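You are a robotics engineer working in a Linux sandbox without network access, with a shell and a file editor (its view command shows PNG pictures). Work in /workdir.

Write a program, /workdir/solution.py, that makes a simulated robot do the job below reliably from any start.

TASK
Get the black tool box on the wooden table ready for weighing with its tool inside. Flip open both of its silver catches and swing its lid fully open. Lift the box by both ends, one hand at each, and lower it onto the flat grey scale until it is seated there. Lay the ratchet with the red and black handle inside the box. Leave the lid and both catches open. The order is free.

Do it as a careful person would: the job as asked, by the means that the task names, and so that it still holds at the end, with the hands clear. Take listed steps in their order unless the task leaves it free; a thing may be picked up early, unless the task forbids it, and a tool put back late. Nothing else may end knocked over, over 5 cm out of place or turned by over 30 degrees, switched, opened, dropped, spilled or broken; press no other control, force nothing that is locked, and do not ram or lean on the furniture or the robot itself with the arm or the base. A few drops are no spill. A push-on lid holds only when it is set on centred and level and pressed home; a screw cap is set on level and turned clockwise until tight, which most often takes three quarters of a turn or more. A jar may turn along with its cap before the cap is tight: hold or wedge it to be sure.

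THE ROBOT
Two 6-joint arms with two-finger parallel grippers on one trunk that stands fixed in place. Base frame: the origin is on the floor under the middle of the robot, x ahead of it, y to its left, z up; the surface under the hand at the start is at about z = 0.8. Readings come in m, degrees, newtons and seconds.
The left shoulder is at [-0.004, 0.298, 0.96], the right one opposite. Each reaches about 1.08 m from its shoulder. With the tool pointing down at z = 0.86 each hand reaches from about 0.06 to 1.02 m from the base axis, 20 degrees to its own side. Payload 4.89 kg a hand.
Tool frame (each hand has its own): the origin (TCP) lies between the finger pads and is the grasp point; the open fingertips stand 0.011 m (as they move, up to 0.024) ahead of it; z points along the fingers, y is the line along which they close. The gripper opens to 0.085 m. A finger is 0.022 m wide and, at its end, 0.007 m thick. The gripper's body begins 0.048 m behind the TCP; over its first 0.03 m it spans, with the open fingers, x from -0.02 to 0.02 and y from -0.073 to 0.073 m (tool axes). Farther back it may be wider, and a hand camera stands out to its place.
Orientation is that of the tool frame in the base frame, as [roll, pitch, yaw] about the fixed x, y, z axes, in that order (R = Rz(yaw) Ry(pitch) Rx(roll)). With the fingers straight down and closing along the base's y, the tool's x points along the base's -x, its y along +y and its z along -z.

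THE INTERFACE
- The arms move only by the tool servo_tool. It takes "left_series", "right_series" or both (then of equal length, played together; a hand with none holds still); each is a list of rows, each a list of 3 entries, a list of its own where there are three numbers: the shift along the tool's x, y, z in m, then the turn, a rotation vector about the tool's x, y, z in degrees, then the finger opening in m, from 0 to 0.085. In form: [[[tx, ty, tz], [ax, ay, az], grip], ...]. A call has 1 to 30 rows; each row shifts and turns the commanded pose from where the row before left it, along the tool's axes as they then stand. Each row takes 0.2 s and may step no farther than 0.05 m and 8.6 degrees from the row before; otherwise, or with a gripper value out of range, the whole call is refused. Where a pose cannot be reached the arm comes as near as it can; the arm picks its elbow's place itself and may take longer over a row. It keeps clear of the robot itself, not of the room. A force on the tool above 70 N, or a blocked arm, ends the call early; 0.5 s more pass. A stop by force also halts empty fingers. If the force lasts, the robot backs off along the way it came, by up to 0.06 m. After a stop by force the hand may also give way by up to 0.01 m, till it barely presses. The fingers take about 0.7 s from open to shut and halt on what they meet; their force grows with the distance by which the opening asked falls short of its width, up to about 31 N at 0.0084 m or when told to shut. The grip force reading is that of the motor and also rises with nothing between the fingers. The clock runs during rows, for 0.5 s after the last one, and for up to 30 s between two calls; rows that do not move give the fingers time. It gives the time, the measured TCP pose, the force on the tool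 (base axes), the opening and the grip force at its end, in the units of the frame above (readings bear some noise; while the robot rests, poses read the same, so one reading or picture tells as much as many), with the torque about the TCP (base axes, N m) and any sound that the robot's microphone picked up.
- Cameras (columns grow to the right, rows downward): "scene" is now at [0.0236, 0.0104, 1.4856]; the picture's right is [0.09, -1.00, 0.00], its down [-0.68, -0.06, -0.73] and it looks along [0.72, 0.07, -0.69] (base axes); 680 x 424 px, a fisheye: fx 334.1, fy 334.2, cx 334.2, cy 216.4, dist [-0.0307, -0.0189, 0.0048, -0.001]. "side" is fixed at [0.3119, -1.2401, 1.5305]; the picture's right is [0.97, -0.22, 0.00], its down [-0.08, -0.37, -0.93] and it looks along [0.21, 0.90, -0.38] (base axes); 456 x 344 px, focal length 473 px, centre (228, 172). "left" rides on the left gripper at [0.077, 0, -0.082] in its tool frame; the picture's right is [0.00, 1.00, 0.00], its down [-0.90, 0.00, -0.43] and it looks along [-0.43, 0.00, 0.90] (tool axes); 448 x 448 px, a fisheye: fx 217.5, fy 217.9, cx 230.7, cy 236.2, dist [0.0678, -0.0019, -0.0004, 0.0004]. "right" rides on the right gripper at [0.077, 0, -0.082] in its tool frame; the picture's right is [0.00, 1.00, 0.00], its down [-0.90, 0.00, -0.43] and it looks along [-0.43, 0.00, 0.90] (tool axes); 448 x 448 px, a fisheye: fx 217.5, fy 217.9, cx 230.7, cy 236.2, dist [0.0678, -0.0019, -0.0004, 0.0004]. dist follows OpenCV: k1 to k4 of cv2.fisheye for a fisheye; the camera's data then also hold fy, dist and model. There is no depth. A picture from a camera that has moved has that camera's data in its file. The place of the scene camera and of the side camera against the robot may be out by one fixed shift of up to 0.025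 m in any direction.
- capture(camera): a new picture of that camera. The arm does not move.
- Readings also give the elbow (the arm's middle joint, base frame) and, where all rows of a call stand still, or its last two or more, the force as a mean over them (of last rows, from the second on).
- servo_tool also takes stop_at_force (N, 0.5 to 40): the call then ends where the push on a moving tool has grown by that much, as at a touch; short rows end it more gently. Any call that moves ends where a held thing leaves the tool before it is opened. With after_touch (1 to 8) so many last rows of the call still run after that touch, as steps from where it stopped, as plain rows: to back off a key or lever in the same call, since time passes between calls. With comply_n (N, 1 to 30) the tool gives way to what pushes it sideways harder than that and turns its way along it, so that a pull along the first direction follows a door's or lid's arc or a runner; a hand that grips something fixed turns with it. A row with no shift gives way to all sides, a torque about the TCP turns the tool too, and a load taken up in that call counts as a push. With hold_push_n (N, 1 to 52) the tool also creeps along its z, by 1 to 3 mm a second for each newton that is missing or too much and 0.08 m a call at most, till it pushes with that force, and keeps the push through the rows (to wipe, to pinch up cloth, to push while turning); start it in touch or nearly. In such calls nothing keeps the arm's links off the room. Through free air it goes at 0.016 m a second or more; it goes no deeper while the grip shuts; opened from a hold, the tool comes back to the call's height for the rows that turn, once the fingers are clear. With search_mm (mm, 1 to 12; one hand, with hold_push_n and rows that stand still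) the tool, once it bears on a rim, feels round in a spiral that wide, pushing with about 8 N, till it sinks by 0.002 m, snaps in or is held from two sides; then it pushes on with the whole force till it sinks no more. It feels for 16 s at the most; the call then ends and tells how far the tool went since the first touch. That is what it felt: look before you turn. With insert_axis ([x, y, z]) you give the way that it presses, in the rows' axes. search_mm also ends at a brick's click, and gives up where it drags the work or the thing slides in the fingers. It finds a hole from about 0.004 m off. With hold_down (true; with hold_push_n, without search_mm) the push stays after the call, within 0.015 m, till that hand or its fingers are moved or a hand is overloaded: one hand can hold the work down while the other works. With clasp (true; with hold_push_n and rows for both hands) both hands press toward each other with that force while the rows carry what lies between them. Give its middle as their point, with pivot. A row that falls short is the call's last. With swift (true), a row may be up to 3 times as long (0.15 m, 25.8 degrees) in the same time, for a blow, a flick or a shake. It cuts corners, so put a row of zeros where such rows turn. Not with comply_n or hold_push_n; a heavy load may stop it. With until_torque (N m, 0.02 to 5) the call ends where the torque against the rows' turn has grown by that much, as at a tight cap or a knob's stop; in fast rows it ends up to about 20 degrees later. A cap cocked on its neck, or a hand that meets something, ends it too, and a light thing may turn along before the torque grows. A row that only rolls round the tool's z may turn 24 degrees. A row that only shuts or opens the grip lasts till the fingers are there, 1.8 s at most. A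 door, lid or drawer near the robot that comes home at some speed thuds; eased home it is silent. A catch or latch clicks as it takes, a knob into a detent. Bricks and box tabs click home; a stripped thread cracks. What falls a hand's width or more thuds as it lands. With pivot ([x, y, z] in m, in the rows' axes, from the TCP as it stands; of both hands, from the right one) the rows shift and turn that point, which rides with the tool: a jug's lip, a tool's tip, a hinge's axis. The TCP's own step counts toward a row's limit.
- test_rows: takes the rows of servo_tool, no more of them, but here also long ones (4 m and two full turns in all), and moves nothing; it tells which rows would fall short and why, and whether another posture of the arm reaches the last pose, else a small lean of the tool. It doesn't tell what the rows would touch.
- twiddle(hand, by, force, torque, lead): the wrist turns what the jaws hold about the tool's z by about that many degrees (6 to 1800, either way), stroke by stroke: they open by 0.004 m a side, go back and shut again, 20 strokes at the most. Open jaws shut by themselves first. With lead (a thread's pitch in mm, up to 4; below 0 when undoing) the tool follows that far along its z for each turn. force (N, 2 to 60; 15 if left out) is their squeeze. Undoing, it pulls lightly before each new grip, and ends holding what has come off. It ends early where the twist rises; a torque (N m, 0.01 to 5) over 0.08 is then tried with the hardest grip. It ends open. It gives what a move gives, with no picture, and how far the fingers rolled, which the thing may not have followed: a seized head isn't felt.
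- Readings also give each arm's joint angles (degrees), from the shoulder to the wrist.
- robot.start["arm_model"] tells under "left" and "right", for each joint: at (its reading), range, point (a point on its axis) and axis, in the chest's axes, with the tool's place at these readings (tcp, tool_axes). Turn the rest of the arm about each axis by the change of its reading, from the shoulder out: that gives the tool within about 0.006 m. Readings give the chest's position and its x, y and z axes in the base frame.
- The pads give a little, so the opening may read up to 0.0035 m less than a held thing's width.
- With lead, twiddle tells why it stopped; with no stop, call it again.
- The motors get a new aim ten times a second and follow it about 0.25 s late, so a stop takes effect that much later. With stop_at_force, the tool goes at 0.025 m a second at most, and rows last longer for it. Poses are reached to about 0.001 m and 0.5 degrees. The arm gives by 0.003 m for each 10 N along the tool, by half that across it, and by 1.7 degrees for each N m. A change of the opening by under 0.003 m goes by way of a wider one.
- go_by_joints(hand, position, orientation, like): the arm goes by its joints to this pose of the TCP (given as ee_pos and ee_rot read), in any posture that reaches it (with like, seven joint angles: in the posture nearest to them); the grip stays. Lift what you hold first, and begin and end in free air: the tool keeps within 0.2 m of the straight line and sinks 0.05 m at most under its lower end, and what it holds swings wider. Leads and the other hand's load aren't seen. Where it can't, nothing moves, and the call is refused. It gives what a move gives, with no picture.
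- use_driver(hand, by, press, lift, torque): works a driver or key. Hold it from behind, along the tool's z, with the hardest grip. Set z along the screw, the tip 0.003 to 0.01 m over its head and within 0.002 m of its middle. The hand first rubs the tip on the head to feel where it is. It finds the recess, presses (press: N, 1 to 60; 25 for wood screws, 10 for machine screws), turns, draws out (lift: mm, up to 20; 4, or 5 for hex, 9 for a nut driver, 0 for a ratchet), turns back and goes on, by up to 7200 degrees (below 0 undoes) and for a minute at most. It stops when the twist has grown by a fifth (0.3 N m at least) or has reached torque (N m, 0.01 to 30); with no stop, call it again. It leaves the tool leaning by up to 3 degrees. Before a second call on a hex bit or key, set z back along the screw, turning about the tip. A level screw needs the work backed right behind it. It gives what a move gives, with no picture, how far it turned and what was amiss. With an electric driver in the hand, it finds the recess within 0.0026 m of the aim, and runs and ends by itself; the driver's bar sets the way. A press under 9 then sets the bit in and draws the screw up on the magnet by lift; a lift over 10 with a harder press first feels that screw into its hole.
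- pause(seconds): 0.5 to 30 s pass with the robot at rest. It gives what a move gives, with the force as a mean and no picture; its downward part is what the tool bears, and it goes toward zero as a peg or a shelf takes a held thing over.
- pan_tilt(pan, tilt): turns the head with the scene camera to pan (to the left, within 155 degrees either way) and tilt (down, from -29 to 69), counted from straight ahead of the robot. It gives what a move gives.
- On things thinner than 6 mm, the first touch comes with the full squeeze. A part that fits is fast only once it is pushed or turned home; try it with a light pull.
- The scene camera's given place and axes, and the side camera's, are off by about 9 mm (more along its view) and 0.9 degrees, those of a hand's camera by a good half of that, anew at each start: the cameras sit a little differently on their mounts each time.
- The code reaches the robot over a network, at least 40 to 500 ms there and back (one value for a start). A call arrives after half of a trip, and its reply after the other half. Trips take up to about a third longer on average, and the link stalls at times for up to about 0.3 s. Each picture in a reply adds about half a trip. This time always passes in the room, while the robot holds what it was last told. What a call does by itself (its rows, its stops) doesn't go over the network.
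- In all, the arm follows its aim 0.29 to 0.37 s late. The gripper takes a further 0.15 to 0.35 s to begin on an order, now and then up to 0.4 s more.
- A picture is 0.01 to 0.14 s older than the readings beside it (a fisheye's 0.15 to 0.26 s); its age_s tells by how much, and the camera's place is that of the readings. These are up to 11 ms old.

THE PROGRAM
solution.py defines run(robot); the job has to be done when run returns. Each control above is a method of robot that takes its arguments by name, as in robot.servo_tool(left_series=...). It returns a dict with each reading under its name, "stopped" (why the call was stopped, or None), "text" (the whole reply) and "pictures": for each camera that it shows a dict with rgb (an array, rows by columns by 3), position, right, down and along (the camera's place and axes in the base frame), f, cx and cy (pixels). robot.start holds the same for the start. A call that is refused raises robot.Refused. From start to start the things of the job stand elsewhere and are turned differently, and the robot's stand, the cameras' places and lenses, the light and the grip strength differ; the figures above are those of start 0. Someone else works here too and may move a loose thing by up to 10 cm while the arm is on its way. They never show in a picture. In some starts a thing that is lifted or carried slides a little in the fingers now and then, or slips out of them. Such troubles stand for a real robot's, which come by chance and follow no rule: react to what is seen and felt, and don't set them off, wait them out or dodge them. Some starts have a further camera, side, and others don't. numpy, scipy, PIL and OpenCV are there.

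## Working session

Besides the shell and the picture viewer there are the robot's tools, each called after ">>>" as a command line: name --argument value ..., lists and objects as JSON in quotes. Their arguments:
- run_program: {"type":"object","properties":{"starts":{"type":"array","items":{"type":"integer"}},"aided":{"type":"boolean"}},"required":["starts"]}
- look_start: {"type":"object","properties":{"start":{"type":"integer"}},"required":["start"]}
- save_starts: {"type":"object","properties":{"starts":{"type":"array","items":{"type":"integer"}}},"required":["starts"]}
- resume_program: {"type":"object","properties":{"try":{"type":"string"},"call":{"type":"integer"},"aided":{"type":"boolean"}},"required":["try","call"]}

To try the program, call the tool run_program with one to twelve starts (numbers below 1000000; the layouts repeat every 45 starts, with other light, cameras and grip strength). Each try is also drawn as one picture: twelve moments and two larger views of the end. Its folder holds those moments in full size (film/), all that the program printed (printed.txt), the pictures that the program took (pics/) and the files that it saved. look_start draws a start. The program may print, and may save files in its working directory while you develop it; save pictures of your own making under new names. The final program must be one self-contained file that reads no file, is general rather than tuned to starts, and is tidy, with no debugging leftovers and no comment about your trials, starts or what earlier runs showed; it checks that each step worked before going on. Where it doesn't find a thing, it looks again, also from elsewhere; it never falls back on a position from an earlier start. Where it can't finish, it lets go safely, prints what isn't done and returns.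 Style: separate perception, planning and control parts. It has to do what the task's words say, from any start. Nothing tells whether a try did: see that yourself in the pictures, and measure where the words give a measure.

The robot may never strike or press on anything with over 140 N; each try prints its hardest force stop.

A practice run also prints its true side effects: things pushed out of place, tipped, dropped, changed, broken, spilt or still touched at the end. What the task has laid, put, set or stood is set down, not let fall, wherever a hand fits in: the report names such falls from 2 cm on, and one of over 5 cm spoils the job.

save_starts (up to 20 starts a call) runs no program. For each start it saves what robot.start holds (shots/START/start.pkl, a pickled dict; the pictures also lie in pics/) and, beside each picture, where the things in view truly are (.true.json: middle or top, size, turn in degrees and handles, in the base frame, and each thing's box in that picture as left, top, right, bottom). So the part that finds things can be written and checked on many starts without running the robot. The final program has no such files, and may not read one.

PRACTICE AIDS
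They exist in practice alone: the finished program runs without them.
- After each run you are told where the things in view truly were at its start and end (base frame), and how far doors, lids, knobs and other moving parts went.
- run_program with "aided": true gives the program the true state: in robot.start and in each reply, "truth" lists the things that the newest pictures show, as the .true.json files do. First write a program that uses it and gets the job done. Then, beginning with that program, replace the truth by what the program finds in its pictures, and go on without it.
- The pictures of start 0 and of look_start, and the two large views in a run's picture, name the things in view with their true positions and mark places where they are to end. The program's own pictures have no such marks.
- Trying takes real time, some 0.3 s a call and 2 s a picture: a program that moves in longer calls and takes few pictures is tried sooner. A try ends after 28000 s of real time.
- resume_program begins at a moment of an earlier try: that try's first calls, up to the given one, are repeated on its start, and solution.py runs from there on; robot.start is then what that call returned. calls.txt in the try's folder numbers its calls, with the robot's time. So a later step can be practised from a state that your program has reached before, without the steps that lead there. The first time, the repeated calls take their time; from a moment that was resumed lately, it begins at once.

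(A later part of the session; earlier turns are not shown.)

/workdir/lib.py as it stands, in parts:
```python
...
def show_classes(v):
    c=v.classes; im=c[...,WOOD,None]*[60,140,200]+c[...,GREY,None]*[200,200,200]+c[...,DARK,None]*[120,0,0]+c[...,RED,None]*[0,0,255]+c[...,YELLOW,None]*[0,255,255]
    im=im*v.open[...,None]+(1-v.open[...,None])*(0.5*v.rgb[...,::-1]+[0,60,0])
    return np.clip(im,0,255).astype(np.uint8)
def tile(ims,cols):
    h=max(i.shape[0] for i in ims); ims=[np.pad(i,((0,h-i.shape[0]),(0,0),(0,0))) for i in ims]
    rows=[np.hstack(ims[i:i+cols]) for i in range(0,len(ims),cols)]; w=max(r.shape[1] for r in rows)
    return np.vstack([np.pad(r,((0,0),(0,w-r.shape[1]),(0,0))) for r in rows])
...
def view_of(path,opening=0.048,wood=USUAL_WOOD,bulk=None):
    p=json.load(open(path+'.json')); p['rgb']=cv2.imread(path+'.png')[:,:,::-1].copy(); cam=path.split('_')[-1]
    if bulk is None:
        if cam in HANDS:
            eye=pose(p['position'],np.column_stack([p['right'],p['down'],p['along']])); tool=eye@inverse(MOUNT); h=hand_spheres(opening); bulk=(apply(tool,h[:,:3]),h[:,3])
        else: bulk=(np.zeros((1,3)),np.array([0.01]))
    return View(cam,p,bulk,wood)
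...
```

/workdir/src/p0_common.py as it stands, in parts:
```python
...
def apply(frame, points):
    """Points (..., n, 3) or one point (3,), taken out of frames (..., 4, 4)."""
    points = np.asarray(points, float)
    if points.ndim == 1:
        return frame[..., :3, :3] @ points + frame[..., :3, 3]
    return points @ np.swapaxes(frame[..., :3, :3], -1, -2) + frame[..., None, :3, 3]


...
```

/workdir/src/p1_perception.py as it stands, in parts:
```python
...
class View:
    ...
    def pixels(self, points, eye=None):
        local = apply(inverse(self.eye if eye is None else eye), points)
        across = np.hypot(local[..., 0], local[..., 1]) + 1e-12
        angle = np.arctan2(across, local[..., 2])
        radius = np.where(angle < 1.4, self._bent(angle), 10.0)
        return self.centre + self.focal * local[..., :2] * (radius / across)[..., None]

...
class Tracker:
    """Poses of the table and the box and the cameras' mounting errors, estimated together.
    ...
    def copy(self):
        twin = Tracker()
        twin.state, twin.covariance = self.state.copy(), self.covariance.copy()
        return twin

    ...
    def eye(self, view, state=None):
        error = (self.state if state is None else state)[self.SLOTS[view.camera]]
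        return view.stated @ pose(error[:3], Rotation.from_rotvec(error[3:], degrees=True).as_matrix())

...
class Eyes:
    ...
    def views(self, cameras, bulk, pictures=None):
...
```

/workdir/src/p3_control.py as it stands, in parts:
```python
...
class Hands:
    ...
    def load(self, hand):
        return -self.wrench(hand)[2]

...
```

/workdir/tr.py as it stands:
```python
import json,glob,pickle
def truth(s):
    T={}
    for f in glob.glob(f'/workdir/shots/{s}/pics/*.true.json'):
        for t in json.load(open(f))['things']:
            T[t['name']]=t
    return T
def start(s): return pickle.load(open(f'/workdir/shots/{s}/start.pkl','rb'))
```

>>> run_program --starts '[72,73,74,75,76,77,78,79,80,81,82,83]'

```text
start 72: the program ran to its end; ended at 1461 s after 586 calls; force stops 0; side effects: none; picture: runs/016_start72/film.png
truly, at the start (base frame, m): left tool box catch middle [1.01, 0.002, 0.918], turned to 0.0 degrees (shut 0.0, open 80.0); right tool box catch middle [0.897, 0.232, 0.918], turned to 0.0 degrees (shut 0.0, open 80.0); tool box lid middle [0.857, 0.07, 0.952], turned to -0.0 degrees (shut 0.0, open 105.0); tool box middle [0.854, 0.068, 0.86], turned -154.0 degrees; parts scale middle [0.512, 0.332, 0.809], turned -87.0 degrees; ratchet middle [0.497, -0.23, 0.816], turned 111.0 degrees
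truly, at the end (base frame, m): left tool box catch middle [0.737, -0.071, 0.887], turned to 80.0 degrees (shut 0.0, open 80.0); right tool box catch middle [0.579, 0.18, 0.887], turned to 80.0 degrees (shut 0.0, open 80.0); tool box lid middle [0.429, -0.089, 1.015], turned to 105.0 degrees (shut 0.0, open 105.0); tool box middle [0.564, -0.004, 0.86], turned -148.0 degrees; parts scale middle [0.512, 0.332, 0.809], turned -87.0 degrees; ratchet middle [0.497, -0.23, 0.816], turned 111.0 degrees; inside of the tool box top [0.564, -0.004, 0.803], turned -148.0 degrees
truly, parts that move: left tool box catch turns from 0 (shut) to 80 (open) degrees: 0 at the start, 0 to 80 on the way, 80 at the end; right tool box catch turns from 0 (shut) to 80 (open) degrees: 0 at the start, 0 to 80 on the way, 80 at the end; tool box lid turns from 0 (shut) to 105 (open) degrees: -0 at the start, -0 to 105 on the way, 105 at the end; parts scale tare button slides from 0 (shut) to 2 (open) mm: -0 at the start, -0 to -0 on the way, -0 at the end
plan: carry(0.56,0.00,-150) open carryS(0.01,0.00,-173) ratchet 18s
Setback: the scale has been moved.
plan: carryS(0.01,0.00,-173) ratchet 13s
Setback: the box is not borne by both hands.
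plan: carryS(0.01,0.00,-173) ratchet 4s
Setback: the scale has been moved.
plan: carryS(0.01,0.00,-173) ratchet 4s
Setback: the scale has been moved.
plan: carryS(0.01,0.00,-173) ratchet 4s
Setback: the scale has been moved.
plan: carryS(0.01,0.00,-173) ratchet 3s
Setback: the scale has been moved.
plan: carryS(0.01,0.00,-173) ratchet 3s
Setback: the scale has been moved.
plan: carryS(0.01,0.00,-173) ratchet 5s
Setback: the scale has been moved.
plan: carryS(0.01,0.00,-165) ratchet 4s
Setback: the scale has been moved.
plan: carryS(0.01,0.00,-173) ratchet 7s
Setback: the scale has been moved.
plan: carryS(0.01,0.00,-173) ratchet 3s
Setback: the scale has been moved.
plan: carryS(0.01,0.00,-173) ratchet 3s
Setback: the scale has been moved.
Not done: the ratchet in the box, the box on the scale.
calls 586 clock 1461.0

start 73: the program ran to its end; ended at 319 s after 125 calls; force stops 0; side effects: none; picture: runs/016_start73/film.png
truly, at the start (base frame, m): left tool box catch middle [0.861, 0.457, 0.918], turned to 0.0 degrees (shut 0.0, open 80.0); right tool box catch middle [0.736, 0.233, 0.918], turned to 0.0 degrees (shut 0.0, open 80.0); tool box lid middle [0.892, 0.293, 0.952], turned to -0.0 degrees (shut 0.0, open 105.0); tool box middle [0.895, 0.291, 0.86], turned -29.0 degrees; parts scale middle [0.494, 0.251, 0.809], turned 174.0 degrees; ratchet middle [0.493, -0.001, 0.816], turned 177.0 degrees
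truly, at the end (base frame, m): left tool box catch middle [0.525, 0.428, 0.905], turned to 80.0 degrees (shut 0.0, open 80.0); right tool box catch middle [0.322, 0.212, 0.905], turned to 80.0 degrees (shut 0.0, open 80.0); tool box lid middle [0.62, 0.134, 1.033], turned to 105.0 degrees (shut 0.0, open 105.0); tool box middle [0.504, 0.244, 0.878], turned -43.0 degrees; parts scale middle [0.494, 0.251, 0.809], turned 174.0 degrees; ratchet middle [0.457, 0.196, 0.838], turned 46.0 degrees; inside of the tool box top [0.504, 0.244, 0.821], turned -43.0 degrees
truly, parts that move: left tool box catch turns from 0 (shut) to 80 (open) degrees: 0 at the start, 0 to 80 on the way, 80 at the end; right tool box catch turns from 0 (shut) to 80 (open) degrees: 0 at the start, 0 to 80 on the way, 80 at the end; tool box lid turns from 0 (shut) to 105 (open) degrees: -0 at the start, -0 to 105 on the way, 105 at the end; parts scale tare button slides from 0 (shut) to 2 (open) mm: -0 at the start, -0 to -0 on the way, -0 at the end
plan: open ratchet carryS(-0.01,0.01,135) 1s
Setback: the box is not borne by both hands.
plan: carryS(-0.01,0.01,142) 0s
The open box stands on the scale with the ratchet in it.
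calls 125 clock 318.4

start 74: the program ran to its end; ended at 478 s after 182 calls; force stops 0; side effects: none; picture: runs/016_start74/film.png
truly, at the start (base frame, m): left tool box catch middle [0.795, 0.029, 0.918], turned to 0.0 degrees (shut 0.0, open 80.0); right tool box catch middle [0.557, -0.068, 0.918], turned to 0.0 degrees (shut 0.0, open 80.0); tool box lid middle [0.717, -0.119, 0.952], turned to -0.0 degrees (shut 0.0, open 105.0); tool box middle [0.718, -0.122, 0.86], turned -68.0 degrees; parts scale middle [0.315, 0.023, 0.809], turned -1.0 degrees; ratchet middle [0.547, -0.34, 0.816], turned 1.0 degrees
truly, at the end (base frame, m): left tool box catch middle [0.301, 0.218, 0.905], turned to 80.0 degrees (shut 0.0, open 80.0); right tool box catch middle [0.12, -0.017, 0.905], turned to 80.0 degrees (shut 0.0, open 80.0); tool box lid middle [0.425, -0.063, 1.033], turned to 105.0 degrees (shut 0.0, open 105.0); tool box middle [0.298, 0.033, 0.878], turned -37.0 degrees; parts scale middle [0.315, 0.023, 0.809], turned -1.0 degrees; ratchet middle [0.277, 0.021, 0.838], turned -112.0 degrees; inside of the tool box top [0.298, 0.033, 0.821], turned -37.0 degrees
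truly, parts that move: left tool box catch turns from 0 (shut) to 80 (open) degrees: 0 at the start, 0 to 80 on the way, 80 at the end; right tool box catch turns from 0 (shut) to 80 (open) degrees: 0 at the start, 0 to 80 on the way, 80 at the end; tool box lid turns from 0 (shut) to 105 (open) degrees: -0 at the start, -0 to 105 on the way, 105 at the end; parts scale tare button slides from 0 (shut) to 2 (open) mm: -0 at the start, -0 to -0 on the way, -0 at the end
plan: open carryS(-0.01,0.01,-38) ratchet 1s
Setback: the box is not borne by both hands.
plan: carryS(-0.01,0.01,-38) ratchet 1s
Setback: the box is not borne by both hands.
plan: carryS(-0.01,0.01,-38) ratchet 1s
Setback: the box is not borne by both hands.
plan: carryS(-0.01,0.01,-38) ratchet 1s
The open box stands on the scale with the ratchet in it.
calls 182 clock 475.8

start 75: the program ran to its end; ended at 446 s after 174 calls; force stops 0; side effects: none; picture: runs/016_start75/film.png
truly, at the start (base frame, m): left tool box catch middle [0.685, 0.31, 0.918], turned to 0.0 degrees (shut 0.0, open 80.0); right tool box catch middle [0.808, 0.084, 0.918], turned to 0.0 degrees (shut 0.0, open 80.0); tool box lid middle [0.841, 0.248, 0.952], turned to -0.0 degrees (shut 0.0, open 105.0); tool box middle [0.844, 0.25, 0.86], turned 29.0 degrees; parts scale middle [0.494, 0.066, 0.809], turned 33.0 degrees; ratchet middle [0.807, -0.158, 0.816], turned -149.0 degrees
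truly, at the end (base frame, m): left tool box catch middle [0.43, 0.246, 0.905], turned to 80.0 degrees (shut 0.0, open 80.0); right tool box catch middle [0.33, -0.033, 0.905], turned to 80.0 degrees (shut 0.0, open 80.0); tool box lid middle [0.634, 0.016, 1.033], turned to 105.0 degrees (shut 0.0, open 105.0); tool box middle [0.484, 0.069, 0.878], turned -20.0 degrees; parts scale middle [0.494, 0.066, 0.809], turned 33.0 degrees; ratchet middle [0.5, 0.102, 0.838], turned -110.0 degrees; inside of the tool box top [0.484, 0.069, 0.821], turned -20.0 degrees
truly, parts that move: left tool box catch turns from 0 (shut) to 80 (open) degrees: 0 at the start, 0 to 80 on the way, 80 at the end; right tool box catch turns from 0 (shut) to 80 (open) degrees: 0 at the start, 0 to 80 on the way, 80 at the end; tool box lid turns from 0 (shut) to 105 (open) degrees: -0 at the start, -0 to 105 on the way, 105 at the end; parts scale tare button slides from 0 (shut) to 2 (open) mm: -0 at the start, -0 to -0 on the way, -0 at the end
plan: carry(0.71,0.20,15) open carryS(-0.01,0.01,-38) ratchet 4s
Setback: the box is not borne by both hands.
plan: carryS(-0.01,0.01,-53) ratchet 0s
Setback: a move was stopped: stopped in row 12 (right hand): the held thing left the tool; the commanded pose is now the measured one.
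plan: ratchet 0s
The open box stands on the scale with the ratchet in it.
calls 174 clock 445.0

start 76: the program ran to its end; ended at 255 s after 99 calls; force stops 0; side effects: none; picture: runs/016_start76/film.png
truly, at the start (base frame, m): left tool box catch middle [0.564, 0.299, 0.918], turned to 0.0 degrees (shut 0.0, open 80.0); right tool box catch middle [0.566, 0.043, 0.918], turned to 0.0 degrees (shut 0.0, open 80.0); tool box lid middle [0.672, 0.172, 0.952], turned to -0.0 degrees (shut 0.0, open 105.0); tool box middle [0.676, 0.172, 0.86], turned 0.0 degrees; parts scale middle [0.416, 0.079, 0.809], turned 173.0 degrees; ratchet middle [0.409, -0.338, 0.816], turned -133.0 degrees
truly, at the end (base frame, m): left tool box catch middle [0.47, 0.249, 0.905], turned to 80.0 degrees (shut 0.0, open 80.0); right tool box catch middle [0.239, 0.063, 0.905], turned to 80.0 degrees (shut 0.0, open 80.0); tool box lid middle [0.524, -0.054, 1.033], turned to 105.0 degrees (shut 0.0, open 105.0); tool box middle [0.424, 0.07, 0.878], turned -51.0 degrees; parts scale middle [0.416, 0.079, 0.809], turned 173.0 degrees; ratchet middle [0.458, 0.04, 0.838], turned 45.0 degrees; inside of the tool box top [0.424, 0.07, 0.821], turned -51.0 degrees
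truly, parts that move: left tool box catch turns from 0 (shut) to 80 (open) degrees: 0 at the start, 0 to 80 on the way, 80 at the end; right tool box catch turns from 0 (shut) to 80 (open) degrees: 0 at the start, 0 to 80 on the way, 80 at the end; tool box lid turns from 0 (shut) to 105 (open) degrees: -0 at the start, -0 to 105 on the way, 105 at the end; parts scale tare button slides from 0 (shut) to 2 (open) mm: -0 at the start, -0 to -0 on the way, -0 at the end
plan: open ratchet carryS(-0.01,0.01,135) 2s
The open box stands on the scale with the ratchet in it.
calls 99 clock 254.3

start 77: the program ran to its end; ended at 456 s after 176 calls; force stops 0; side effects: none; picture: runs/016_start77/film.png
truly, at the start (base frame, m): left tool box catch middle [0.801, 0.191, 0.918], turned to 0.0 degrees (shut 0.0, open 80.0); right tool box catch middle [0.721, -0.053, 0.918], turned to 0.0 degrees (shut 0.0, open 80.0); tool box lid middle [0.862, 0.036, 0.952], turned to -0.0 degrees (shut 0.0, open 105.0); tool box middle [0.866, 0.035, 0.86], turned -18.0 degrees; parts scale middle [0.519, 0.121, 0.809], turned 100.0 degrees; ratchet middle [0.419, -0.12, 0.816], turned -138.0 degrees
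truly, at the end (base frame, m): left tool box catch middle [0.328, 0.158, 0.905], turned to 80.0 degrees (shut 0.0, open 80.0); right tool box catch middle [0.518, -0.07, 0.905], turned to 80.0 degrees (shut 0.0, open 80.0); tool box lid middle [0.631, 0.217, 1.033], turned to 105.0 degrees (shut 0.0, open 105.0); tool box middle [0.508, 0.115, 0.878], turned 40.0 degrees; parts scale middle [0.519, 0.121, 0.809], turned 100.0 degrees; ratchet middle [0.534, 0.096, 0.835], turned 129.0 degrees; inside of the tool box top [0.508, 0.115, 0.821], turned 40.0 degrees
truly, parts that move: left tool box catch turns from 0 (shut) to 80 (open) degrees: 0 at the start, 0 to 80 on the way, 80 at the end; right tool box catch turns from 0 (shut) to 80 (open) degrees: 0 at the start, 0 to 80 on the way, 80 at the end; tool box lid turns from 0 (shut) to 105 (open) degrees: -0 at the start, -0 to 105 on the way, 105 at the end; parts scale tare button slides from 0 (shut) to 2 (open) mm: -0 at the start, -0 to -0 on the way, -0 at the end
plan: open carryS(-0.01,0.01,-53) ratchet 2s
!! #85 heard: thud
Setback: a move was stopped: stopped in row 9 (right hand): the held thing left the tool; the commanded pose is now the measured one.
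plan: carry(0.76,-0.15,30) ratchet carryS(-0.01,0.01,-60) 1s
The open box stands on the scale with the ratchet in it.
calls 176 clock 454.5

start 78: the program ran to its end; ended at 343 s after 110 calls; force stops 0; side effects: none; picture: runs/016_start78/film.png
truly, at the start (base frame, m): left tool box catch middle [0.877, -0.106, 0.918], turned to 0.0 degrees (shut 0.0, open 80.0); right tool box catch middle [0.962, 0.136, 0.918], turned to 0.0 degrees (shut 0.0, open 80.0); tool box lid middle [0.819, 0.051, 0.952], turned to -0.0 degrees (shut 0.0, open 105.0); tool box middle [0.815, 0.052, 0.86], turned 161.0 degrees; parts scale middle [0.383, 0.07, 0.809], turned 8.0 degrees; ratchet middle [0.58, -0.119, 0.816], turned -71.0 degrees
truly, at the end (base frame, m): left tool box catch middle [0.285, -0.077, 0.905], turned to 80.0 degrees (shut 0.0, open 80.0); right tool box catch middle [0.557, 0.042, 0.905], turned to 80.0 degrees (shut 0.0, open 80.0); tool box lid middle [0.313, 0.23, 1.033], turned to 105.0 degrees (shut 0.0, open 105.0); tool box middle [0.377, 0.084, 0.878], turned 114.0 degrees; parts scale middle [0.383, 0.07, 0.809], turned 8.0 degrees; ratchet middle [0.409, 0.099, 0.838], turned -156.0 degrees; inside of the tool box top [0.377, 0.084, 0.821], turned 114.0 degrees
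truly, parts that move: left tool box catch turns from 0 (shut) to 80 (open) degrees: 0 at the start, 0 to 80 on the way, 80 at the end; right tool box catch turns from 0 (shut) to 80 (open) degrees: 0 at the start, 0 to 80 on the way, 80 at the end; tool box lid turns from 0 (shut) to 105 (open) degrees: -0 at the start, -0 to 105 on the way, 105 at the end; parts scale tare button slides from 0 (shut) to 2 (open) mm: -0 at the start, -0 to -0 on the way, -0 at the end
plan: carryS(-0.00,0.02,105) open ratchet 3s
The open box stands on the scale with the ratchet in it.
calls 110 clock 340.6

start 79: the program ran to its end; ended at 238 s after 96 calls; force stops 0; side effects: none; picture: runs/016_start79/film.png
truly, at the start (base frame, m): left tool box catch middle [0.594, 0.258, 0.918], turned to 0.0 degrees (shut 0.0, open 80.0); right tool box catch middle [0.688, 0.019, 0.918], turned to 0.0 degrees (shut 0.0, open 80.0); tool box lid middle [0.74, 0.177, 0.952], turned to -0.0 degrees (shut 0.0, open 105.0); tool box middle [0.744, 0.179, 0.86], turned 21.0 degrees; parts scale middle [0.42, 0.257, 0.809], turned 57.0 degrees; ratchet middle [0.358, -0.186, 0.816], turned 167.0 degrees
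truly, at the end (base frame, m): left tool box catch middle [0.267, 0.375, 0.905], turned to 80.0 degrees (shut 0.0, open 80.0); right tool box catch middle [0.331, 0.086, 0.905], turned to 80.0 degrees (shut 0.0, open 80.0); tool box lid middle [0.563, 0.288, 1.033], turned to 105.0 degrees (shut 0.0, open 105.0); tool box middle [0.407, 0.254, 0.878], turned 12.0 degrees; parts scale middle [0.42, 0.257, 0.809], turned 57.0 degrees; ratchet middle [0.423, 0.19, 0.838], turned 103.0 degrees; inside of the tool box top [0.407, 0.254, 0.821], turned 12.0 degrees
truly, parts that move: left tool box catch turns from 0 (shut) to 80 (open) degrees: 0 at the start, 0 to 80 on the way, 80 at the end; right tool box catch turns from 0 (shut) to 80 (open) degrees: 0 at the start, 0 to 80 on the way, 80 at the end; tool box lid turns from 0 (shut) to 105 (open) degrees: -0 at the start, -0 to 105 on the way, 105 at the end; parts scale tare button slides from 0 (shut) to 2 (open) mm: -0 at the start, -0 to -0 on the way, -0 at the end
plan: open carryS(-0.01,0.01,-45) ratchet 1s
The open box stands on the scale with the ratchet in it.
calls 96 clock 236.8

start 80: the program ran to its end; ended at 335 s after 138 calls; force stops 0; side effects: none; picture: runs/016_start80/film.png
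truly, at the start (base frame, m): left tool box catch middle [0.724, 0.044, 0.918], turned to 0.0 degrees (shut 0.0, open 80.0); right tool box catch middle [0.735, -0.213, 0.918], turned to 0.0 degrees (shut 0.0, open 80.0); tool box lid middle [0.836, -0.08, 0.952], turned to -0.0 degrees (shut 0.0, open 105.0); tool box middle [0.84, -0.08, 0.86], turned 2.0 degrees; parts scale middle [0.541, 0.01, 0.809], turned -69.0 degrees; ratchet middle [0.621, -0.278, 0.816], turned -61.0 degrees
truly, at the end (base frame, m): left tool box catch middle [0.374, 0.071, 0.905], turned to 80.0 degrees (shut 0.0, open 80.0); right tool box catch middle [0.552, -0.166, 0.905], turned to 80.0 degrees (shut 0.0, open 80.0); tool box lid middle [0.679, 0.114, 1.033], turned to 105.0 degrees (shut 0.0, open 105.0); tool box middle [0.552, 0.019, 0.878], turned 37.0 degrees; parts scale middle [0.541, 0.01, 0.809], turned -69.0 degrees; ratchet middle [0.592, -0.033, 0.838], turned 126.0 degrees; inside of the tool box top [0.552, 0.019, 0.821], turned 37.0 degrees
truly, parts that move: left tool box catch turns from 0 (shut) to 80 (open) degrees: 0 at the start, 0 to 80 on the way, 80 at the end; right tool box catch turns from 0 (shut) to 80 (open) degrees: 0 at the start, 0 to 80 on the way, 80 at the end; tool box lid turns from 0 (shut) to 105 (open) degrees: -0 at the start, -0 to 105 on the way, 105 at the end; parts scale tare button slides from 0 (shut) to 2 (open) mm: -0 at the start, -0 to -0 on the way, -0 at the end
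plan: open ratchet carryS(-0.00,0.01,112) 2s
Setback: the scale has been moved.
plan: carryS(-0.00,0.02,105) 0s
The open box stands on the scale with the ratchet in it.
calls 138 clock 334.4

start 81: the program ran to its end; ended at 184 s after 64 calls; force stops 0; side effects: none; picture: runs/016_start81/film.png
truly, at the start (base frame, m): left tool box catch middle [0.896, -0.877, 0.918], turned to 0.0 degrees (shut 0.0, open 80.0); right tool box catch middle [0.641, -0.848, 0.918], turned to 0.0 degrees (shut 0.0, open 80.0); tool box lid middle [0.756, -0.969, 0.952], turned to -0.0 degrees (shut 0.0, open 105.0); tool box middle [0.756, -0.972, 0.86], turned -97.0 degrees; parts scale middle [0.855, -0.623, 0.809], turned 39.0 degrees; ratchet middle [0.357, -0.585, 0.816], turned 88.0 degrees
truly, at the end (base frame, m): left tool box catch middle [0.917, -0.879, 0.887], turned to 80.0 degrees (shut 0.0, open 80.0); right tool box catch middle [0.622, -0.845, 0.887], turned to 80.0 degrees (shut 0.0, open 80.0); tool box lid middle [0.738, -1.13, 1.015], turned to 105.0 degrees (shut 0.0, open 105.0); tool box middle [0.757, -0.972, 0.86], turned -97.0 degrees; parts scale middle [0.855, -0.623, 0.809], turned 39.0 degrees; ratchet middle [0.733, -0.97, 0.82], turned 173.0 degrees; inside of the tool box top [0.757, -0.972, 0.803], turned -97.0 degrees
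truly, parts that move: left tool box catch turns from 0 (shut) to 80 (open) degrees: 0 at the start, 0 to 80 on the way, 80 at the end; right tool box catch turns from 0 (shut) to 80 (open) degrees: 0 at the start, 0 to 80 on the way, 80 at the end; tool box lid turns from 0 (shut) to 105 (open) degrees: -0 at the start, -0 to 105 on the way, 105 at the end; parts scale tare button slides from 0 (shut) to 2 (open) mm: -0 at the start, -0 to -0 on the way, -0 at the end
plan: open ratchet 1s
plan:  0s
No safe way to go on was found within the arms' reach.
Not done: the box on the scale.
calls 64 clock 184.2

start 82: the program ran to its end; ended at 301 s after 122 calls; force stops 0; side effects: none; picture: runs/016_start82/film.png
truly, at the start (base frame, m): left tool box catch middle [0.669, -0.015, 0.918], turned to 0.0 degrees (shut 0.0, open 80.0); right tool box catch middle [0.925, -0.034, 0.918], turned to 0.0 degrees (shut 0.0, open 80.0); tool box lid middle [0.805, 0.082, 0.952], turned to -0.0 degrees (shut 0.0, open 105.0); tool box middle [0.805, 0.086, 0.86], turned 86.0 degrees; parts scale middle [0.46, 0.19, 0.809], turned 171.0 degrees; ratchet middle [0.334, -0.006, 0.816], turned -168.0 degrees
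truly, at the end (base frame, m): left tool box catch middle [0.31, 0.062, 0.905], turned to 80.0 degrees (shut 0.0, open 80.0); right tool box catch middle [0.607, 0.059, 0.905], turned to 80.0 degrees (shut 0.0, open 80.0); tool box lid middle [0.461, 0.33, 1.033], turned to 105.0 degrees (shut 0.0, open 105.0); tool box middle [0.46, 0.171, 0.878], turned 89.0 degrees; parts scale middle [0.46, 0.19, 0.809], turned 171.0 degrees; ratchet middle [0.501, 0.172, 0.838], turned 180.0 degrees; inside of the tool box top [0.46, 0.171, 0.821], turned 89.0 degrees
truly, parts that move: left tool box catch turns from 0 (shut) to 80 (open) degrees: 0 at the start, 0 to 80 on the way, 80 at the end; right tool box catch turns from 0 (shut) to 80 (open) degrees: 0 at the start, 0 to 80 on the way, 80 at the end; tool box lid turns from 0 (shut) to 105 (open) degrees: -0 at the start, -0 to 105 on the way, 105 at the end; parts scale tare button slides from 0 (shut) to 2 (open) mm: -0 at the start, -0 to -0 on the way, -0 at the end
plan: carry(0.71,-0.10,60) open ratchet carryS(-0.00,0.02,-83) 13s
The open box stands on the scale with the ratchet in it.
calls 122 clock 300.4

start 83: the program ran to its end; ended at 451 s after 149 calls; force stops 0; side effects: none; picture: runs/016_start83/film.png
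truly, at the start (base frame, m): left tool box catch middle [0.759, -0.009, 0.918], turned to 0.0 degrees (shut 0.0, open 80.0); right tool box catch middle [0.856, 0.229, 0.918], turned to 0.0 degrees (shut 0.0, open 80.0); tool box lid middle [0.709, 0.15, 0.952], turned to -0.0 degrees (shut 0.0, open 105.0); tool box middle [0.705, 0.152, 0.86], turned 158.0 degrees; parts scale middle [0.349, -0.017, 0.809], turned 86.0 degrees; ratchet middle [0.37, -0.293, 0.816], turned -150.0 degrees
truly, at the end (base frame, m): left tool box catch middle [0.489, -0.123, 0.905], turned to 80.0 degrees (shut 0.0, open 80.0); right tool box catch middle [0.392, 0.157, 0.905], turned to 80.0 degrees (shut 0.0, open 80.0); tool box lid middle [0.185, -0.071, 1.033], turned to 105.0 degrees (shut 0.0, open 105.0); tool box middle [0.335, -0.019, 0.878], turned -161.0 degrees; parts scale middle [0.349, -0.017, 0.809], turned 86.0 degrees; ratchet middle [0.336, -0.027, 0.838], turned -73.0 degrees; inside of the tool box top [0.335, -0.019, 0.821], turned -161.0 degrees
truly, parts that move: left tool box catch turns from 0 (shut) to 80 (open) degrees: 0 at the start, 0 to 80 on the way, 80 at the end; right tool box catch turns from 0 (shut) to 80 (open) degrees: 0 at the start, 0 to 80 on the way, 80 at the end; tool box lid turns from 0 (shut) to 105 (open) degrees: -0 at the start, -0 to 105 on the way, 105 at the end; parts scale tare button slides from 0 (shut) to 2 (open) mm: -0 at the start, -0 to -0 on the way, -0 at the end
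plan: open ratchet carryS(-0.00,0.01,112) 3s
Setback: the ratchet is not where it was.
plan: ratchet carryS(-0.00,0.01,112) 0s
Setback: the tool box has been moved.
plan: carryS(-0.00,0.01,112) 0s
Setback: the tool box has been moved.
plan: carryS(-0.00,0.01,112) 0s
The open box stands on the scale with the ratchet in it.
calls 149 clock 448.8
```

```bash
cd /workdir; grep -v Tracker.update runs/016_start72/trace.txt | awk '/Job.carry/{c++} c>=2' | head -60 | cut -c1-210; grep -n "search_scale\|SETBACK" runs/016_start72/trace.txt | head -60 | cut -c1-100
```

```text
Job.carry
  #72 t238 n17 l [0.419 0.151 1.025] F[ 0.4 -0.1 -0.5] M[ 0.   -0.02 -0.04] w0.0453 
  #73 t243 n16 r [ 0.625 -0.188  1.031] F[ 0.4  0.1 -0.2] M[ 0.02 -0.01  0.01] w0.0448 
  #74 pic scene
  #75 pic left
  #76 pic right
Eyes.follow_box -> True lid 105 (0.5591 -0.0003 -149.7) sp0.7
Eyes.search_scale -> True (0.5122 0.3337 -87.5)
Porter.take
  #77 t251 n11 l [0.426 0.149 0.906] F[ 0.3 -0.2  0.2] M[ 0.01 -0.04 -0.01] w0.0453 r [ 0.626 -0.193  0.905] F[ 0.  -0.1 -0. ] M[-0.01 -0.03  0.  ] w0.0448 
  #78 t253 n1 l [0.425 0.151 0.903] F[-0.3  0.5  0.4] M[-0.02 -0.01  0.03] w0.0453 r [ 0.624 -0.191  0.906] F[-0.5 -0.7 -0.2] M[ 0.03  0.02 -0.04] w0.0448 
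  #79 t255 n1 l [0.425 0.151 0.903] F[ 0.5 -0.7  0.4] M[-0.09 -0.09 -0.12] w0.0039 r [ 0.625 -0.192  0.906] F[ 0.8 -1.5 -0.1] M[-0.17 -0.02 -0.14] w0.0040 
  #80 t257 n9 l [0.424 0.15  0.921] F[ -2.2   2.4 -10.5] M[ 0.04  0.01 -0.11] w0.0039 r [ 0.625 -0.191  0.926] F[  1.9  -2.4 -11.3] M[-0.09 -0.13 -0.09] w0.0040 
  #81 t260 n10 l [0.425 0.151 0.95 ] F[ -2.5   2.  -10.4] M[-0.05 -0.04 -0.23] w0.0039 r [ 0.624 -0.19   0.954] F[  2.4  -2.3 -11.6] M[-0.14 -0.19 -0.15] w0.0040 
  #82 t264 n12 l [0.459 0.22  0.949] F[ -1.6   2.5 -10.7] M[-0.07 -0.04 -0.21] w0.0039 r [ 0.572 -0.16   0.954] F[  1.3  -2.1 -12. ] M[-0.2  -0.16 -0.21] w0.0040 
  #83 pic scene
Eyes.search_scale -> True (0.5122 0.3337 -87.5)
  #84 t268 n12 l [0.497 0.278 0.949] F[ -1.2   1.1 -10.5] M[-0.14 -0.01 -0.27] w0.0039 r [ 0.518 -0.117  0.955] F[  1.2  -0.8 -11.9] M[-0.12 -0.13 -0.13] w0.0040 
  #85 pic scene
Eyes.search_scale -> True (0.5122 0.3337 -87.5)
  #86 t272 n12 l [0.542 0.325 0.951] F[-2.6 -2.  -9.6] M[-0.22  0.11 -0.35] w0.0046 r [ 0.463 -0.063  0.956] F[  2.5   2.3 -12.3] M[-0.19 -0.06 -0.37] w0.0040 
  #87 pic scene
Eyes.search_scale -> True (0.5122 0.3337 -87.5)
  #88 t276 n12 l [0.582 0.361 0.95 ] F[ -3.3  -4.1 -10.2] M[-0.28  0.13 -0.34] w0.0041 r [0.417 0.001 0.956] F[  3.2   4.6 -12.4] M[-0.16 -0.1  -0.17] w0.0040 
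  #89 pic scene
Eyes.search_scale -> True (0.5122 0.3337 -87.5)
  #90 t280 n12 l [0.621 0.385 0.95 ] F[ -5.1  -3.4 -11.3] M[-0.29  0.13 -0.29] w0.0041 r [0.375 0.075 0.957] F[  4.4   2.9 -13.2] M[-0.18 -0.15 -0.26] w0.0040 
  #91 pic scene
Eyes.search_scale -> True (0.5973 0.2675 -87.5)
  #92 t284 n12 l [0.582 0.361 0.951] F[ -4.3  -6.1 -10. ] M[-0.29  0.11 -0.29] w0.0041 r [0.416 0.001 0.955] F[  4.2   5.7 -12.2] M[-0.09 -0.02 -0.25] w0.0040 
  #93 t287 n12 l [0.539 0.325 0.952] F[-2.1 -3.6 -9.7] M[-0.26 -0.02 -0.23] w0.0041 r [ 0.464 -0.064  0.955] F[  2.3   3.3 -12.2] M[-0.22  0.   -0.29] w0.0040 
  #94 t290 n12 l [0.499 0.278 0.95 ] F[ -1.4  -4.3 -10.2] M[-0.24 -0.04 -0.33] w0.0041 r [ 0.516 -0.118  0.953] F[  1.6   4.1 -12.2] M[-0.11 -0.08 -0.31] w0.0040 
  #95 t294 n12 l [0.459 0.22  0.95 ] F[ -1.2   0.3 -10.8] M[-0.14 -0.09 -0.28] w0.0041 r [ 0.57  -0.16   0.953] F[  1.6  -0.7 -11.8] M[-0.08 -0.11 -0.15] w0.0040 
  #96 t297 n12 l [0.423 0.151 0.95 ] F[ -1.1  -0.1 -10.7] M[-0.14 -0.02 -0.21] w0.0041 r [ 0.624 -0.19   0.953] F[  1.5  -0.4 -11.6] M[-0.07 -0.16 -0.18] w0.0040 
  #97 t299 n4 l [0.424 0.151 0.947] F[ -1.9   1.6 -11.1] M[-0.02 -0.07 -0.14] w0.0041 r [ 0.624 -0.19   0.949] F[  2.   -1.6 -11.5] M[-0.08 -0.11 -0.08] w0.0040 
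  #98 t301 n4 l [0.424 0.151 0.943] F[ -2.    1.9 -10.9] M[-0.02 -0.03 -0.21] w0.0041 r [ 0.624 -0.191  0.946] F[  2.3  -2.  -12. ] M[-0.09 -0.13 -0.11] w0.0040 
  #99 t303 n4 l [0.424 0.15  0.939] F[ -1.6   1.2 -10.9] M[-0.05 -0.09 -0.14] w0.0041 r [ 0.625 -0.191  0.943] F[  1.2  -1.5 -11.5] M[-0.1  -0.14 -0.09] w0.0040 
  #100 t304 n4 l [0.424 0.15  0.935] F[ -2.3   2.4 -10.7] M[ 0.01 -0.04 -0.16] w0.0041 r [ 0.625 -0.191  0.939] F[  2.3  -2.5 -11.8] M[-0.1  -0.1  -0.07] w0.0040 
  #101 t306 n4 l [0.424 0.15  0.932] F[ -2.2   2.4 -11. ] M[ 0.02 -0.04 -0.19] w0.0041 r [ 0.626 -0.191  0.935] F[  2.2  -2.5 -11.6] M[-0.07 -0.08 -0.06] w0.0040 
  #102 t308 n4 l [0.424 0.15  0.928] F[ -2.5   3.7 -11. ] M[ 0.03 -0.04 -0.14] w0.0041 r [ 0.626 -0.19   0.931] F[  2.9  -3.4 -11.4] M[-0.07 -0.1  -0.01] w0.0040 
  #103 t310 n4 l [0.425 0.151 0.925] F[ -2.2   2.8 -11. ] M[ 0.    0.01 -0.2 ] w0.0041 r [ 0.626 -0.191  0.927] F[  2.2  -3.1 -11.5] M[-0.06 -0.12 -0.06] w0.0040 
  #104 t312 n4 l [0.424 0.151 0.922] F[ -2.5   3.9 -11.1] M[ 0.08  0.03 -0.14] w0.0041 r [ 0.626 -0.19   0.924] F[  3.   -3.9 -11.3] M[-0.07 -0.1  -0.01] w0.0040 
  #105 t314 n4 l [0.424 0.15  0.918] F[-3.4  4.6 -8.8] M[ 0.17 -0.2  -0.2 ] w0.0041 r [ 0.626 -0.191  0.921] F[ 3.1 -4.6 -9.7] M[ 0.03 -0.3   0.02] w0.0040 
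  #106 t315 n4 l [0.426 0.151 0.916] F[-3.5  3.3 -9.5] M[ 0.04 -0.19 -0.28] w0.0041 r [ 0.626 -0.191  0.918] F[ 2.7 -3.3 -9.6] M[ 0.02 -0.34 -0.08] w0.0040 
  #107 t317 n4 l [0.425 0.15  0.912] F[-3.6  3.3 -7.6] M[ 0.07 -0.19 -0.2 ] w0.0041 r [ 0.625 -0.191  0.915] F[  2.8  -3.9 -10.5] M[ 0.01 -0.32  0.01] w0.0040 
  #108 t319 n4 l [0.425 0.15  0.91 ] F[-3.1  3.  -9.3] M[ 0.04 -0.25 -0.22] w0.0041 r [ 0.625 -0.191  0.912] F[ 1.5 -3.6 -8.9] M[-0.04 -0.33 -0.07] w0.0040 
  #109 t321 n4 l [0.425 0.15  0.908] F[-2.9  2.  -7.2] M[ 0.05 -0.22 -0.21] w0.0041 r [ 0.625 -0.191  0.91 ] F[ 0.8 -3.2 -8.2] M[ 0.   -0.29 -0.08] w0.0040 
  #110 t322 n4 l [0.425 0.15  0.908] F[-5.8  2.   1.1] M[ 0.02 -0.1  -0.24] w0.0041 r [ 0.625 -0.191  0.91 ] F[-0.5 -3.7 -2.5] M[-0.05 -0.25 -0.09] w0.0040 
  #111 t324 n4 l [0.425 0.15  0.908] F[-5.7  2.3  1.5] M[ 0.01 -0.07 -0.25] w0.0041 r [ 0.625 -0.191  0.91 ] F[-1.1 -6.2  2.9] M[-0.1  -0.15 -0.03] w0.0040 
Porter.lower -> [0.005 0.004]
Porter.leave
  #112 t326 n1 l [0.425 0.149 0.904] F[-1.7  1.1  1.8] M[-0.02  0.02  0.  ] w0.0447 r [ 0.624 -0.19   0.905] F[-0.1 -1.6  1.2] M[0.   0.01 0.01] w0.0449 
  #113 t327 n1 l [0.425 0.149 0.904] F[-0.3  0.  -0.3] M[ 0.01  0.   -0.01] w0.0447 r [ 0.624 -0.19   0.905] F[0.1 0.1 0.1] M[ 0.02 -0.03  0.  ] w0.0449 
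  #114 t330 n10 l [0.425 0.149 1.03 ] F[-0.4  0.3  0. ] M[-0.03 -0.01  0.  ] w0.0447 r [ 0.624 -0.193  1.027] F[-0.3  0.2  0.1] M[0.01 0.   0.01] w0.0449 
SETBACK the scale has been moved
Job.let_go
Job.survey
  #115 t334 n15 l [0.299 0.271 1.26 ] F[-0.2  0.   0.2] M[0.02 0.02 0.02] w0.0849 
  #116 t339 n18 r [ 0.302 -0.273  1.261] F[-0.1  0.1 -0.2] M[-0.02  0.   -0.06] w0.0848 
  #118 pic scene
35:Eyes.search_scale -> True (0.5122 0.3336 -87.6)
47:Eyes.search_scale -> True (0.5122 0.3337 -87.5)
128:Eyes.search_scale -> True (0.5122 0.3337 -87.5)
137:Eyes.search_scale -> True (0.5122 0.3337 -87.5)
140:Eyes.search_scale -> True (0.5122 0.3337 -87.5)
143:Eyes.search_scale -> True (0.5122 0.3337 -87.5)
146:Eyes.search_scale -> True (0.5122 0.3337 -87.5)
149:Eyes.search_scale -> True (0.5973 0.2675 -87.5)
175:SETBACK the scale has been moved
192:Eyes.search_scale -> True (0.5161 0.3313 -87.5)
203:Eyes.search_scale -> True (0.5200 0.3337 -88.7)
227:SETBACK the box is not borne by both hands
244:Eyes.search_scale -> True (0.5138 0.3326 -87.5)
256:Eyes.search_scale -> True (0.5138 0.3326 -87.5)
265:Eyes.search_scale -> True (0.5138 0.3326 -87.5)
268:Eyes.search_scale -> True (0.5138 0.3326 -87.5)
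271:Eyes.search_scale -> True (0.5138 0.3326 -87.5)
274:Eyes.search_scale -> True (0.5138 0.3326 -87.5)
277:Eyes.search_scale -> True (0.6138 0.2726 -87.5)
303:SETBACK the scale has been moved
320:Eyes.search_scale -> True (0.5175 0.3325 -87.5)
331:Eyes.search_scale -> True (0.5188 0.3338 -88.7)
340:Eyes.search_scale -> True (0.5188 0.3338 -88.7)
343:Eyes.search_scale -> True (0.5188 0.3338 -88.7)
346:Eyes.search_scale -> True (0.5188 0.3338 -88.7)
349:Eyes.search_scale -> True (0.5188 0.3338 -88.7)
352:Eyes.search_scale -> True (0.6101 0.2913 -88.8)
372:SETBACK the scale has been moved
389:Eyes.search_scale -> True (0.5139 0.3326 -88.1)
401:Eyes.search_scale -> True (0.5151 0.3337 -86.9)
410:Eyes.search_scale -> True (0.5151 0.3337 -86.9)
413:Eyes.search_scale -> True (0.5151 0.3337 -86.9)
416:Eyes.search_scale -> True (0.5151 0.3337 -86.9)
419:Eyes.search_scale -> True (0.5151 0.3337 -86.9)
422:Eyes.search_scale -> True (0.6089 0.2638 -86.9)
445:SETBACK the scale has been moved
462:Eyes.search_scale -> True (0.5176 0.3325 -88.8)
473:Eyes.search_scale -> True (0.5215 0.3339 -88.8)
482:Eyes.search_scale -> True (0.5215 0.3339 -88.8)
485:Eyes.search_scale -> True (0.5215 0.3339 -88.8)
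488:Eyes.search_scale -> True (0.5215 0.3339 -88.8)
491:Eyes.search_scale -> True (0.5215 0.3339 -88.8)
494:Eyes.search_scale -> True (0.6015 0.2525 -88.8)
515:SETBACK the scale has been moved
532:Eyes.search_scale -> True (0.5177 0.3325 -87.5)
543:Eyes.search_scale -> True (0.5214 0.3349 -88.1)
552:Eyes.search_scale -> True (0.5214 0.3349 -88.1)
555:Eyes.search_scale -> True (0.5214 0.3349 -88.1)
558:Eyes.search_scale -> True (0.5214 0.3349 -88.1)
561:Eyes.search_scale -> True (0.5214 0.3349 -88.1)
564:Eyes.search_scale -> True (0.6026 0.2524 -88.1)
583:SETBACK the scale has been moved
600:Eyes.search_scale -> True (0.5190 0.3326 -87.5)
611:Eyes.search_scale -> True (0.5191 0.3338 -90.0)
620:Eyes.search_scale -> True (0.5191 0.3338 -90.0)
623:Eyes.search_scale -> True (0.5191 0.3338 -90.0)
626:Eyes.search_scale -> True (0.5191 0.3338 -90.0)
629:Eyes.search_scale -> True (0.5191 0.3338 -90.0)
632:Eyes.search_scale -> True (0.6078 0.2713 -90.0)
651:SETBACK the scale has been moved
```

View /workdir/runs/016_start72/film.png

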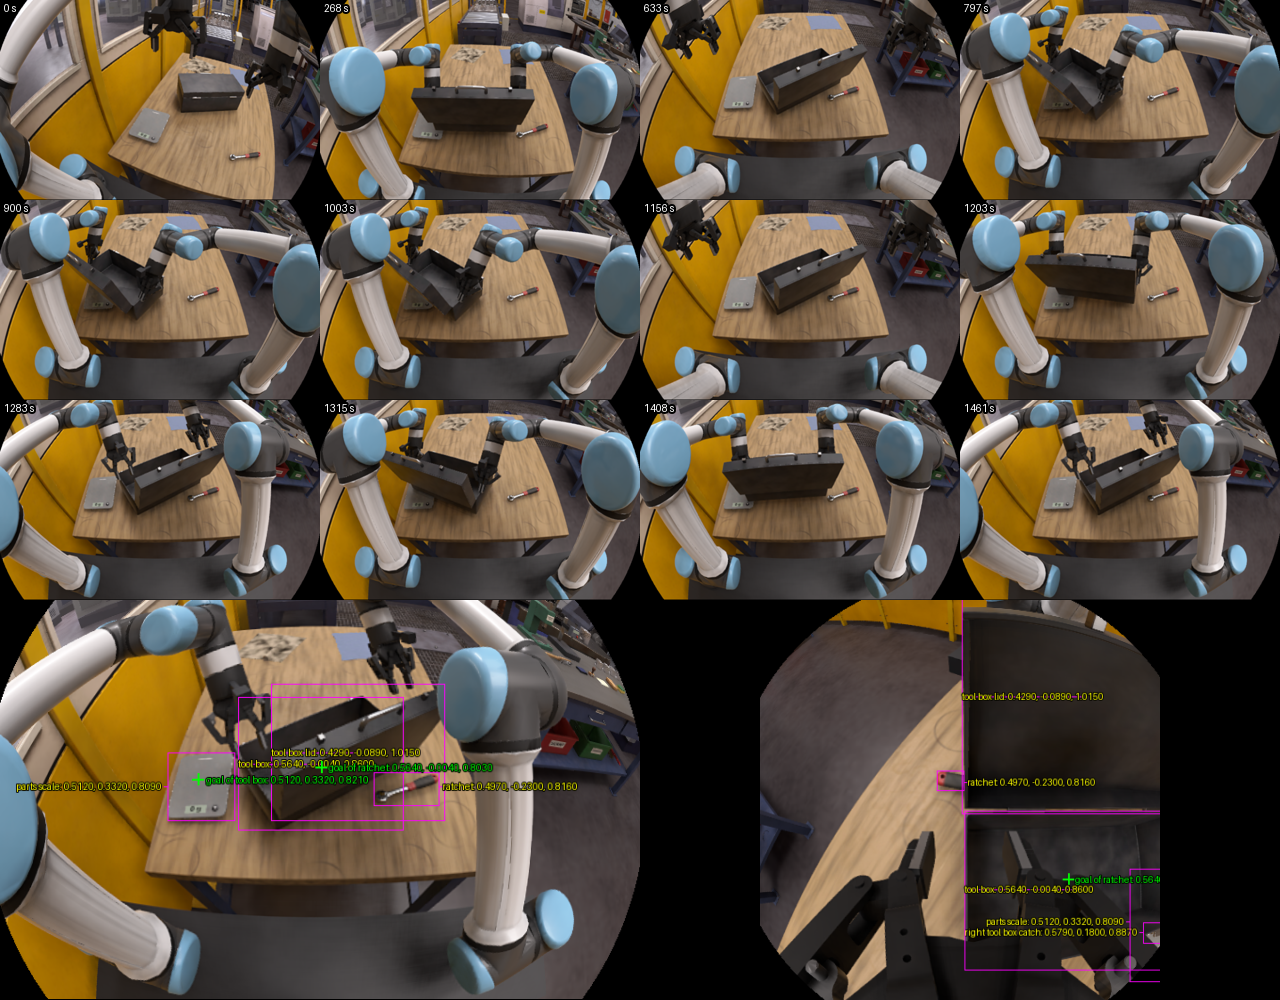

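```bash
cd /workdir; grep -v Tracker.update runs/016_start80/trace.txt | grep "search_scale\|SETBACK\|pic scene" | cut -c1-100; cat >> lib.py <<'E'
def records(d):
    f=open(d+'/views.pkl','rb'); recs=[]
    while True:
        try: recs.append(pickle.load(f))
        except EOFError: return recs
def rec_views(d,rec):
    out=[]; tr=Tracker(); tr.state=rec['state']; tr.covariance=rec['cov']
    for cam,stated in rec['cams']:
        cands=[p for p in sorted(glob.glob(d+'/pics/*_%s.json'%cam)) if np.allclose(json.load(open(p))['position'],stated[:3,3],atol=1e-6) and np.allclose(json.load(open(p))['along'],stated[:3,2],atol=2e-3)]
        if cam=='scene':
            allp=sorted(glob.glob(d+'/pics/*_scene.json')); k=sum(1 for r in records(d) if r['n']<rec['n'] and any(c=='scene' for c,_ in r['cams'])); cands=[allp[k]]
        v=view_of(cands[0][:-5],wood=rec['woods'][cam],bulk=rec['bulk']); v.eye=tr.eye(v); v.path=cands[0][:-5]; out.append(v)
    return out,tr
E
cat > t10.py <<'E'
from lib import *
ims=[]
for d,n in (('runs/016_start72',91),('runs/016_start80',int(sys.argv[1]) if len(sys.argv)>1 else 0)):
    recs=[r for r in records(d) if r['n']==n]
    if not recs: continue
    rec=recs[0]; (v,),tr=rec_views(d,rec); print(v.path); w=rec['world']
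    a=v.rgb[...,::-1].astype(np.uint8).copy(); b=show_classes(v)
    for im in (a,b):
        cv2.polylines(im,[v.pixels(apply(w['scale'],np.array([(-.085,-.11,.018),(.085,-.11,.018),(.085,.11,.018),(-.085,.11,.018)]))).astype(np.int32)],True,(0,255,0),1)
    ims+=[cv2.resize(i[60:360,80:480],None,fx=2,fy=2) for i in (a,b)]
cv2.imwrite('pics/a.png',tile(ims,2))
E
n=$(grep -v Tracker.update runs/016_start80/trace.txt | grep "search_scale\|SETBACK\|pic scene" | grep -B2 SETBACK | head -1 | sed 's/.*#\([0-9]*\).*/\1/'); echo $n; python3 t10.py $n
```

```text
  #15 pic scene
Eyes.search_scale -> True (0.5405 0.0117 -69.7)
  #42 pic scene
  #57 pic scene
  #66 pic scene
Eyes.search_scale -> True (0.5417 0.0094 -69.4)
  #75 pic scene
Eyes.search_scale -> True (0.5711 0.0219 -69.4)
SETBACK the scale has been moved
  #98 pic scene
Eyes.search_scale -> True (0.5418 0.0118 -68.8)
Eyes.search_scale -> True (0.5417 0.0117 -67.6)
  #105 pic scene
Eyes.search_scale -> True (0.5405 0.0093 -68.2)
  #114 pic scene
Eyes.search_scale -> True (0.5405 0.0118 -68.2)
  #116 pic scene
Eyes.search_scale -> True (0.5405 0.0118 -68.2)
  #118 pic scene
Eyes.search_scale -> True (0.5405 0.0118 -68.2)
  #120 pic scene
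Eyes.search_scale -> True (0.5405 0.0118 -68.2)
  #130 pic scene
  #136 pic scene
Eyes.search_scale -> True (0.5405 0.0118 -68.2)
75
runs/016_start72/pics/116_scene
runs/016_start80/pics/096_scene
```

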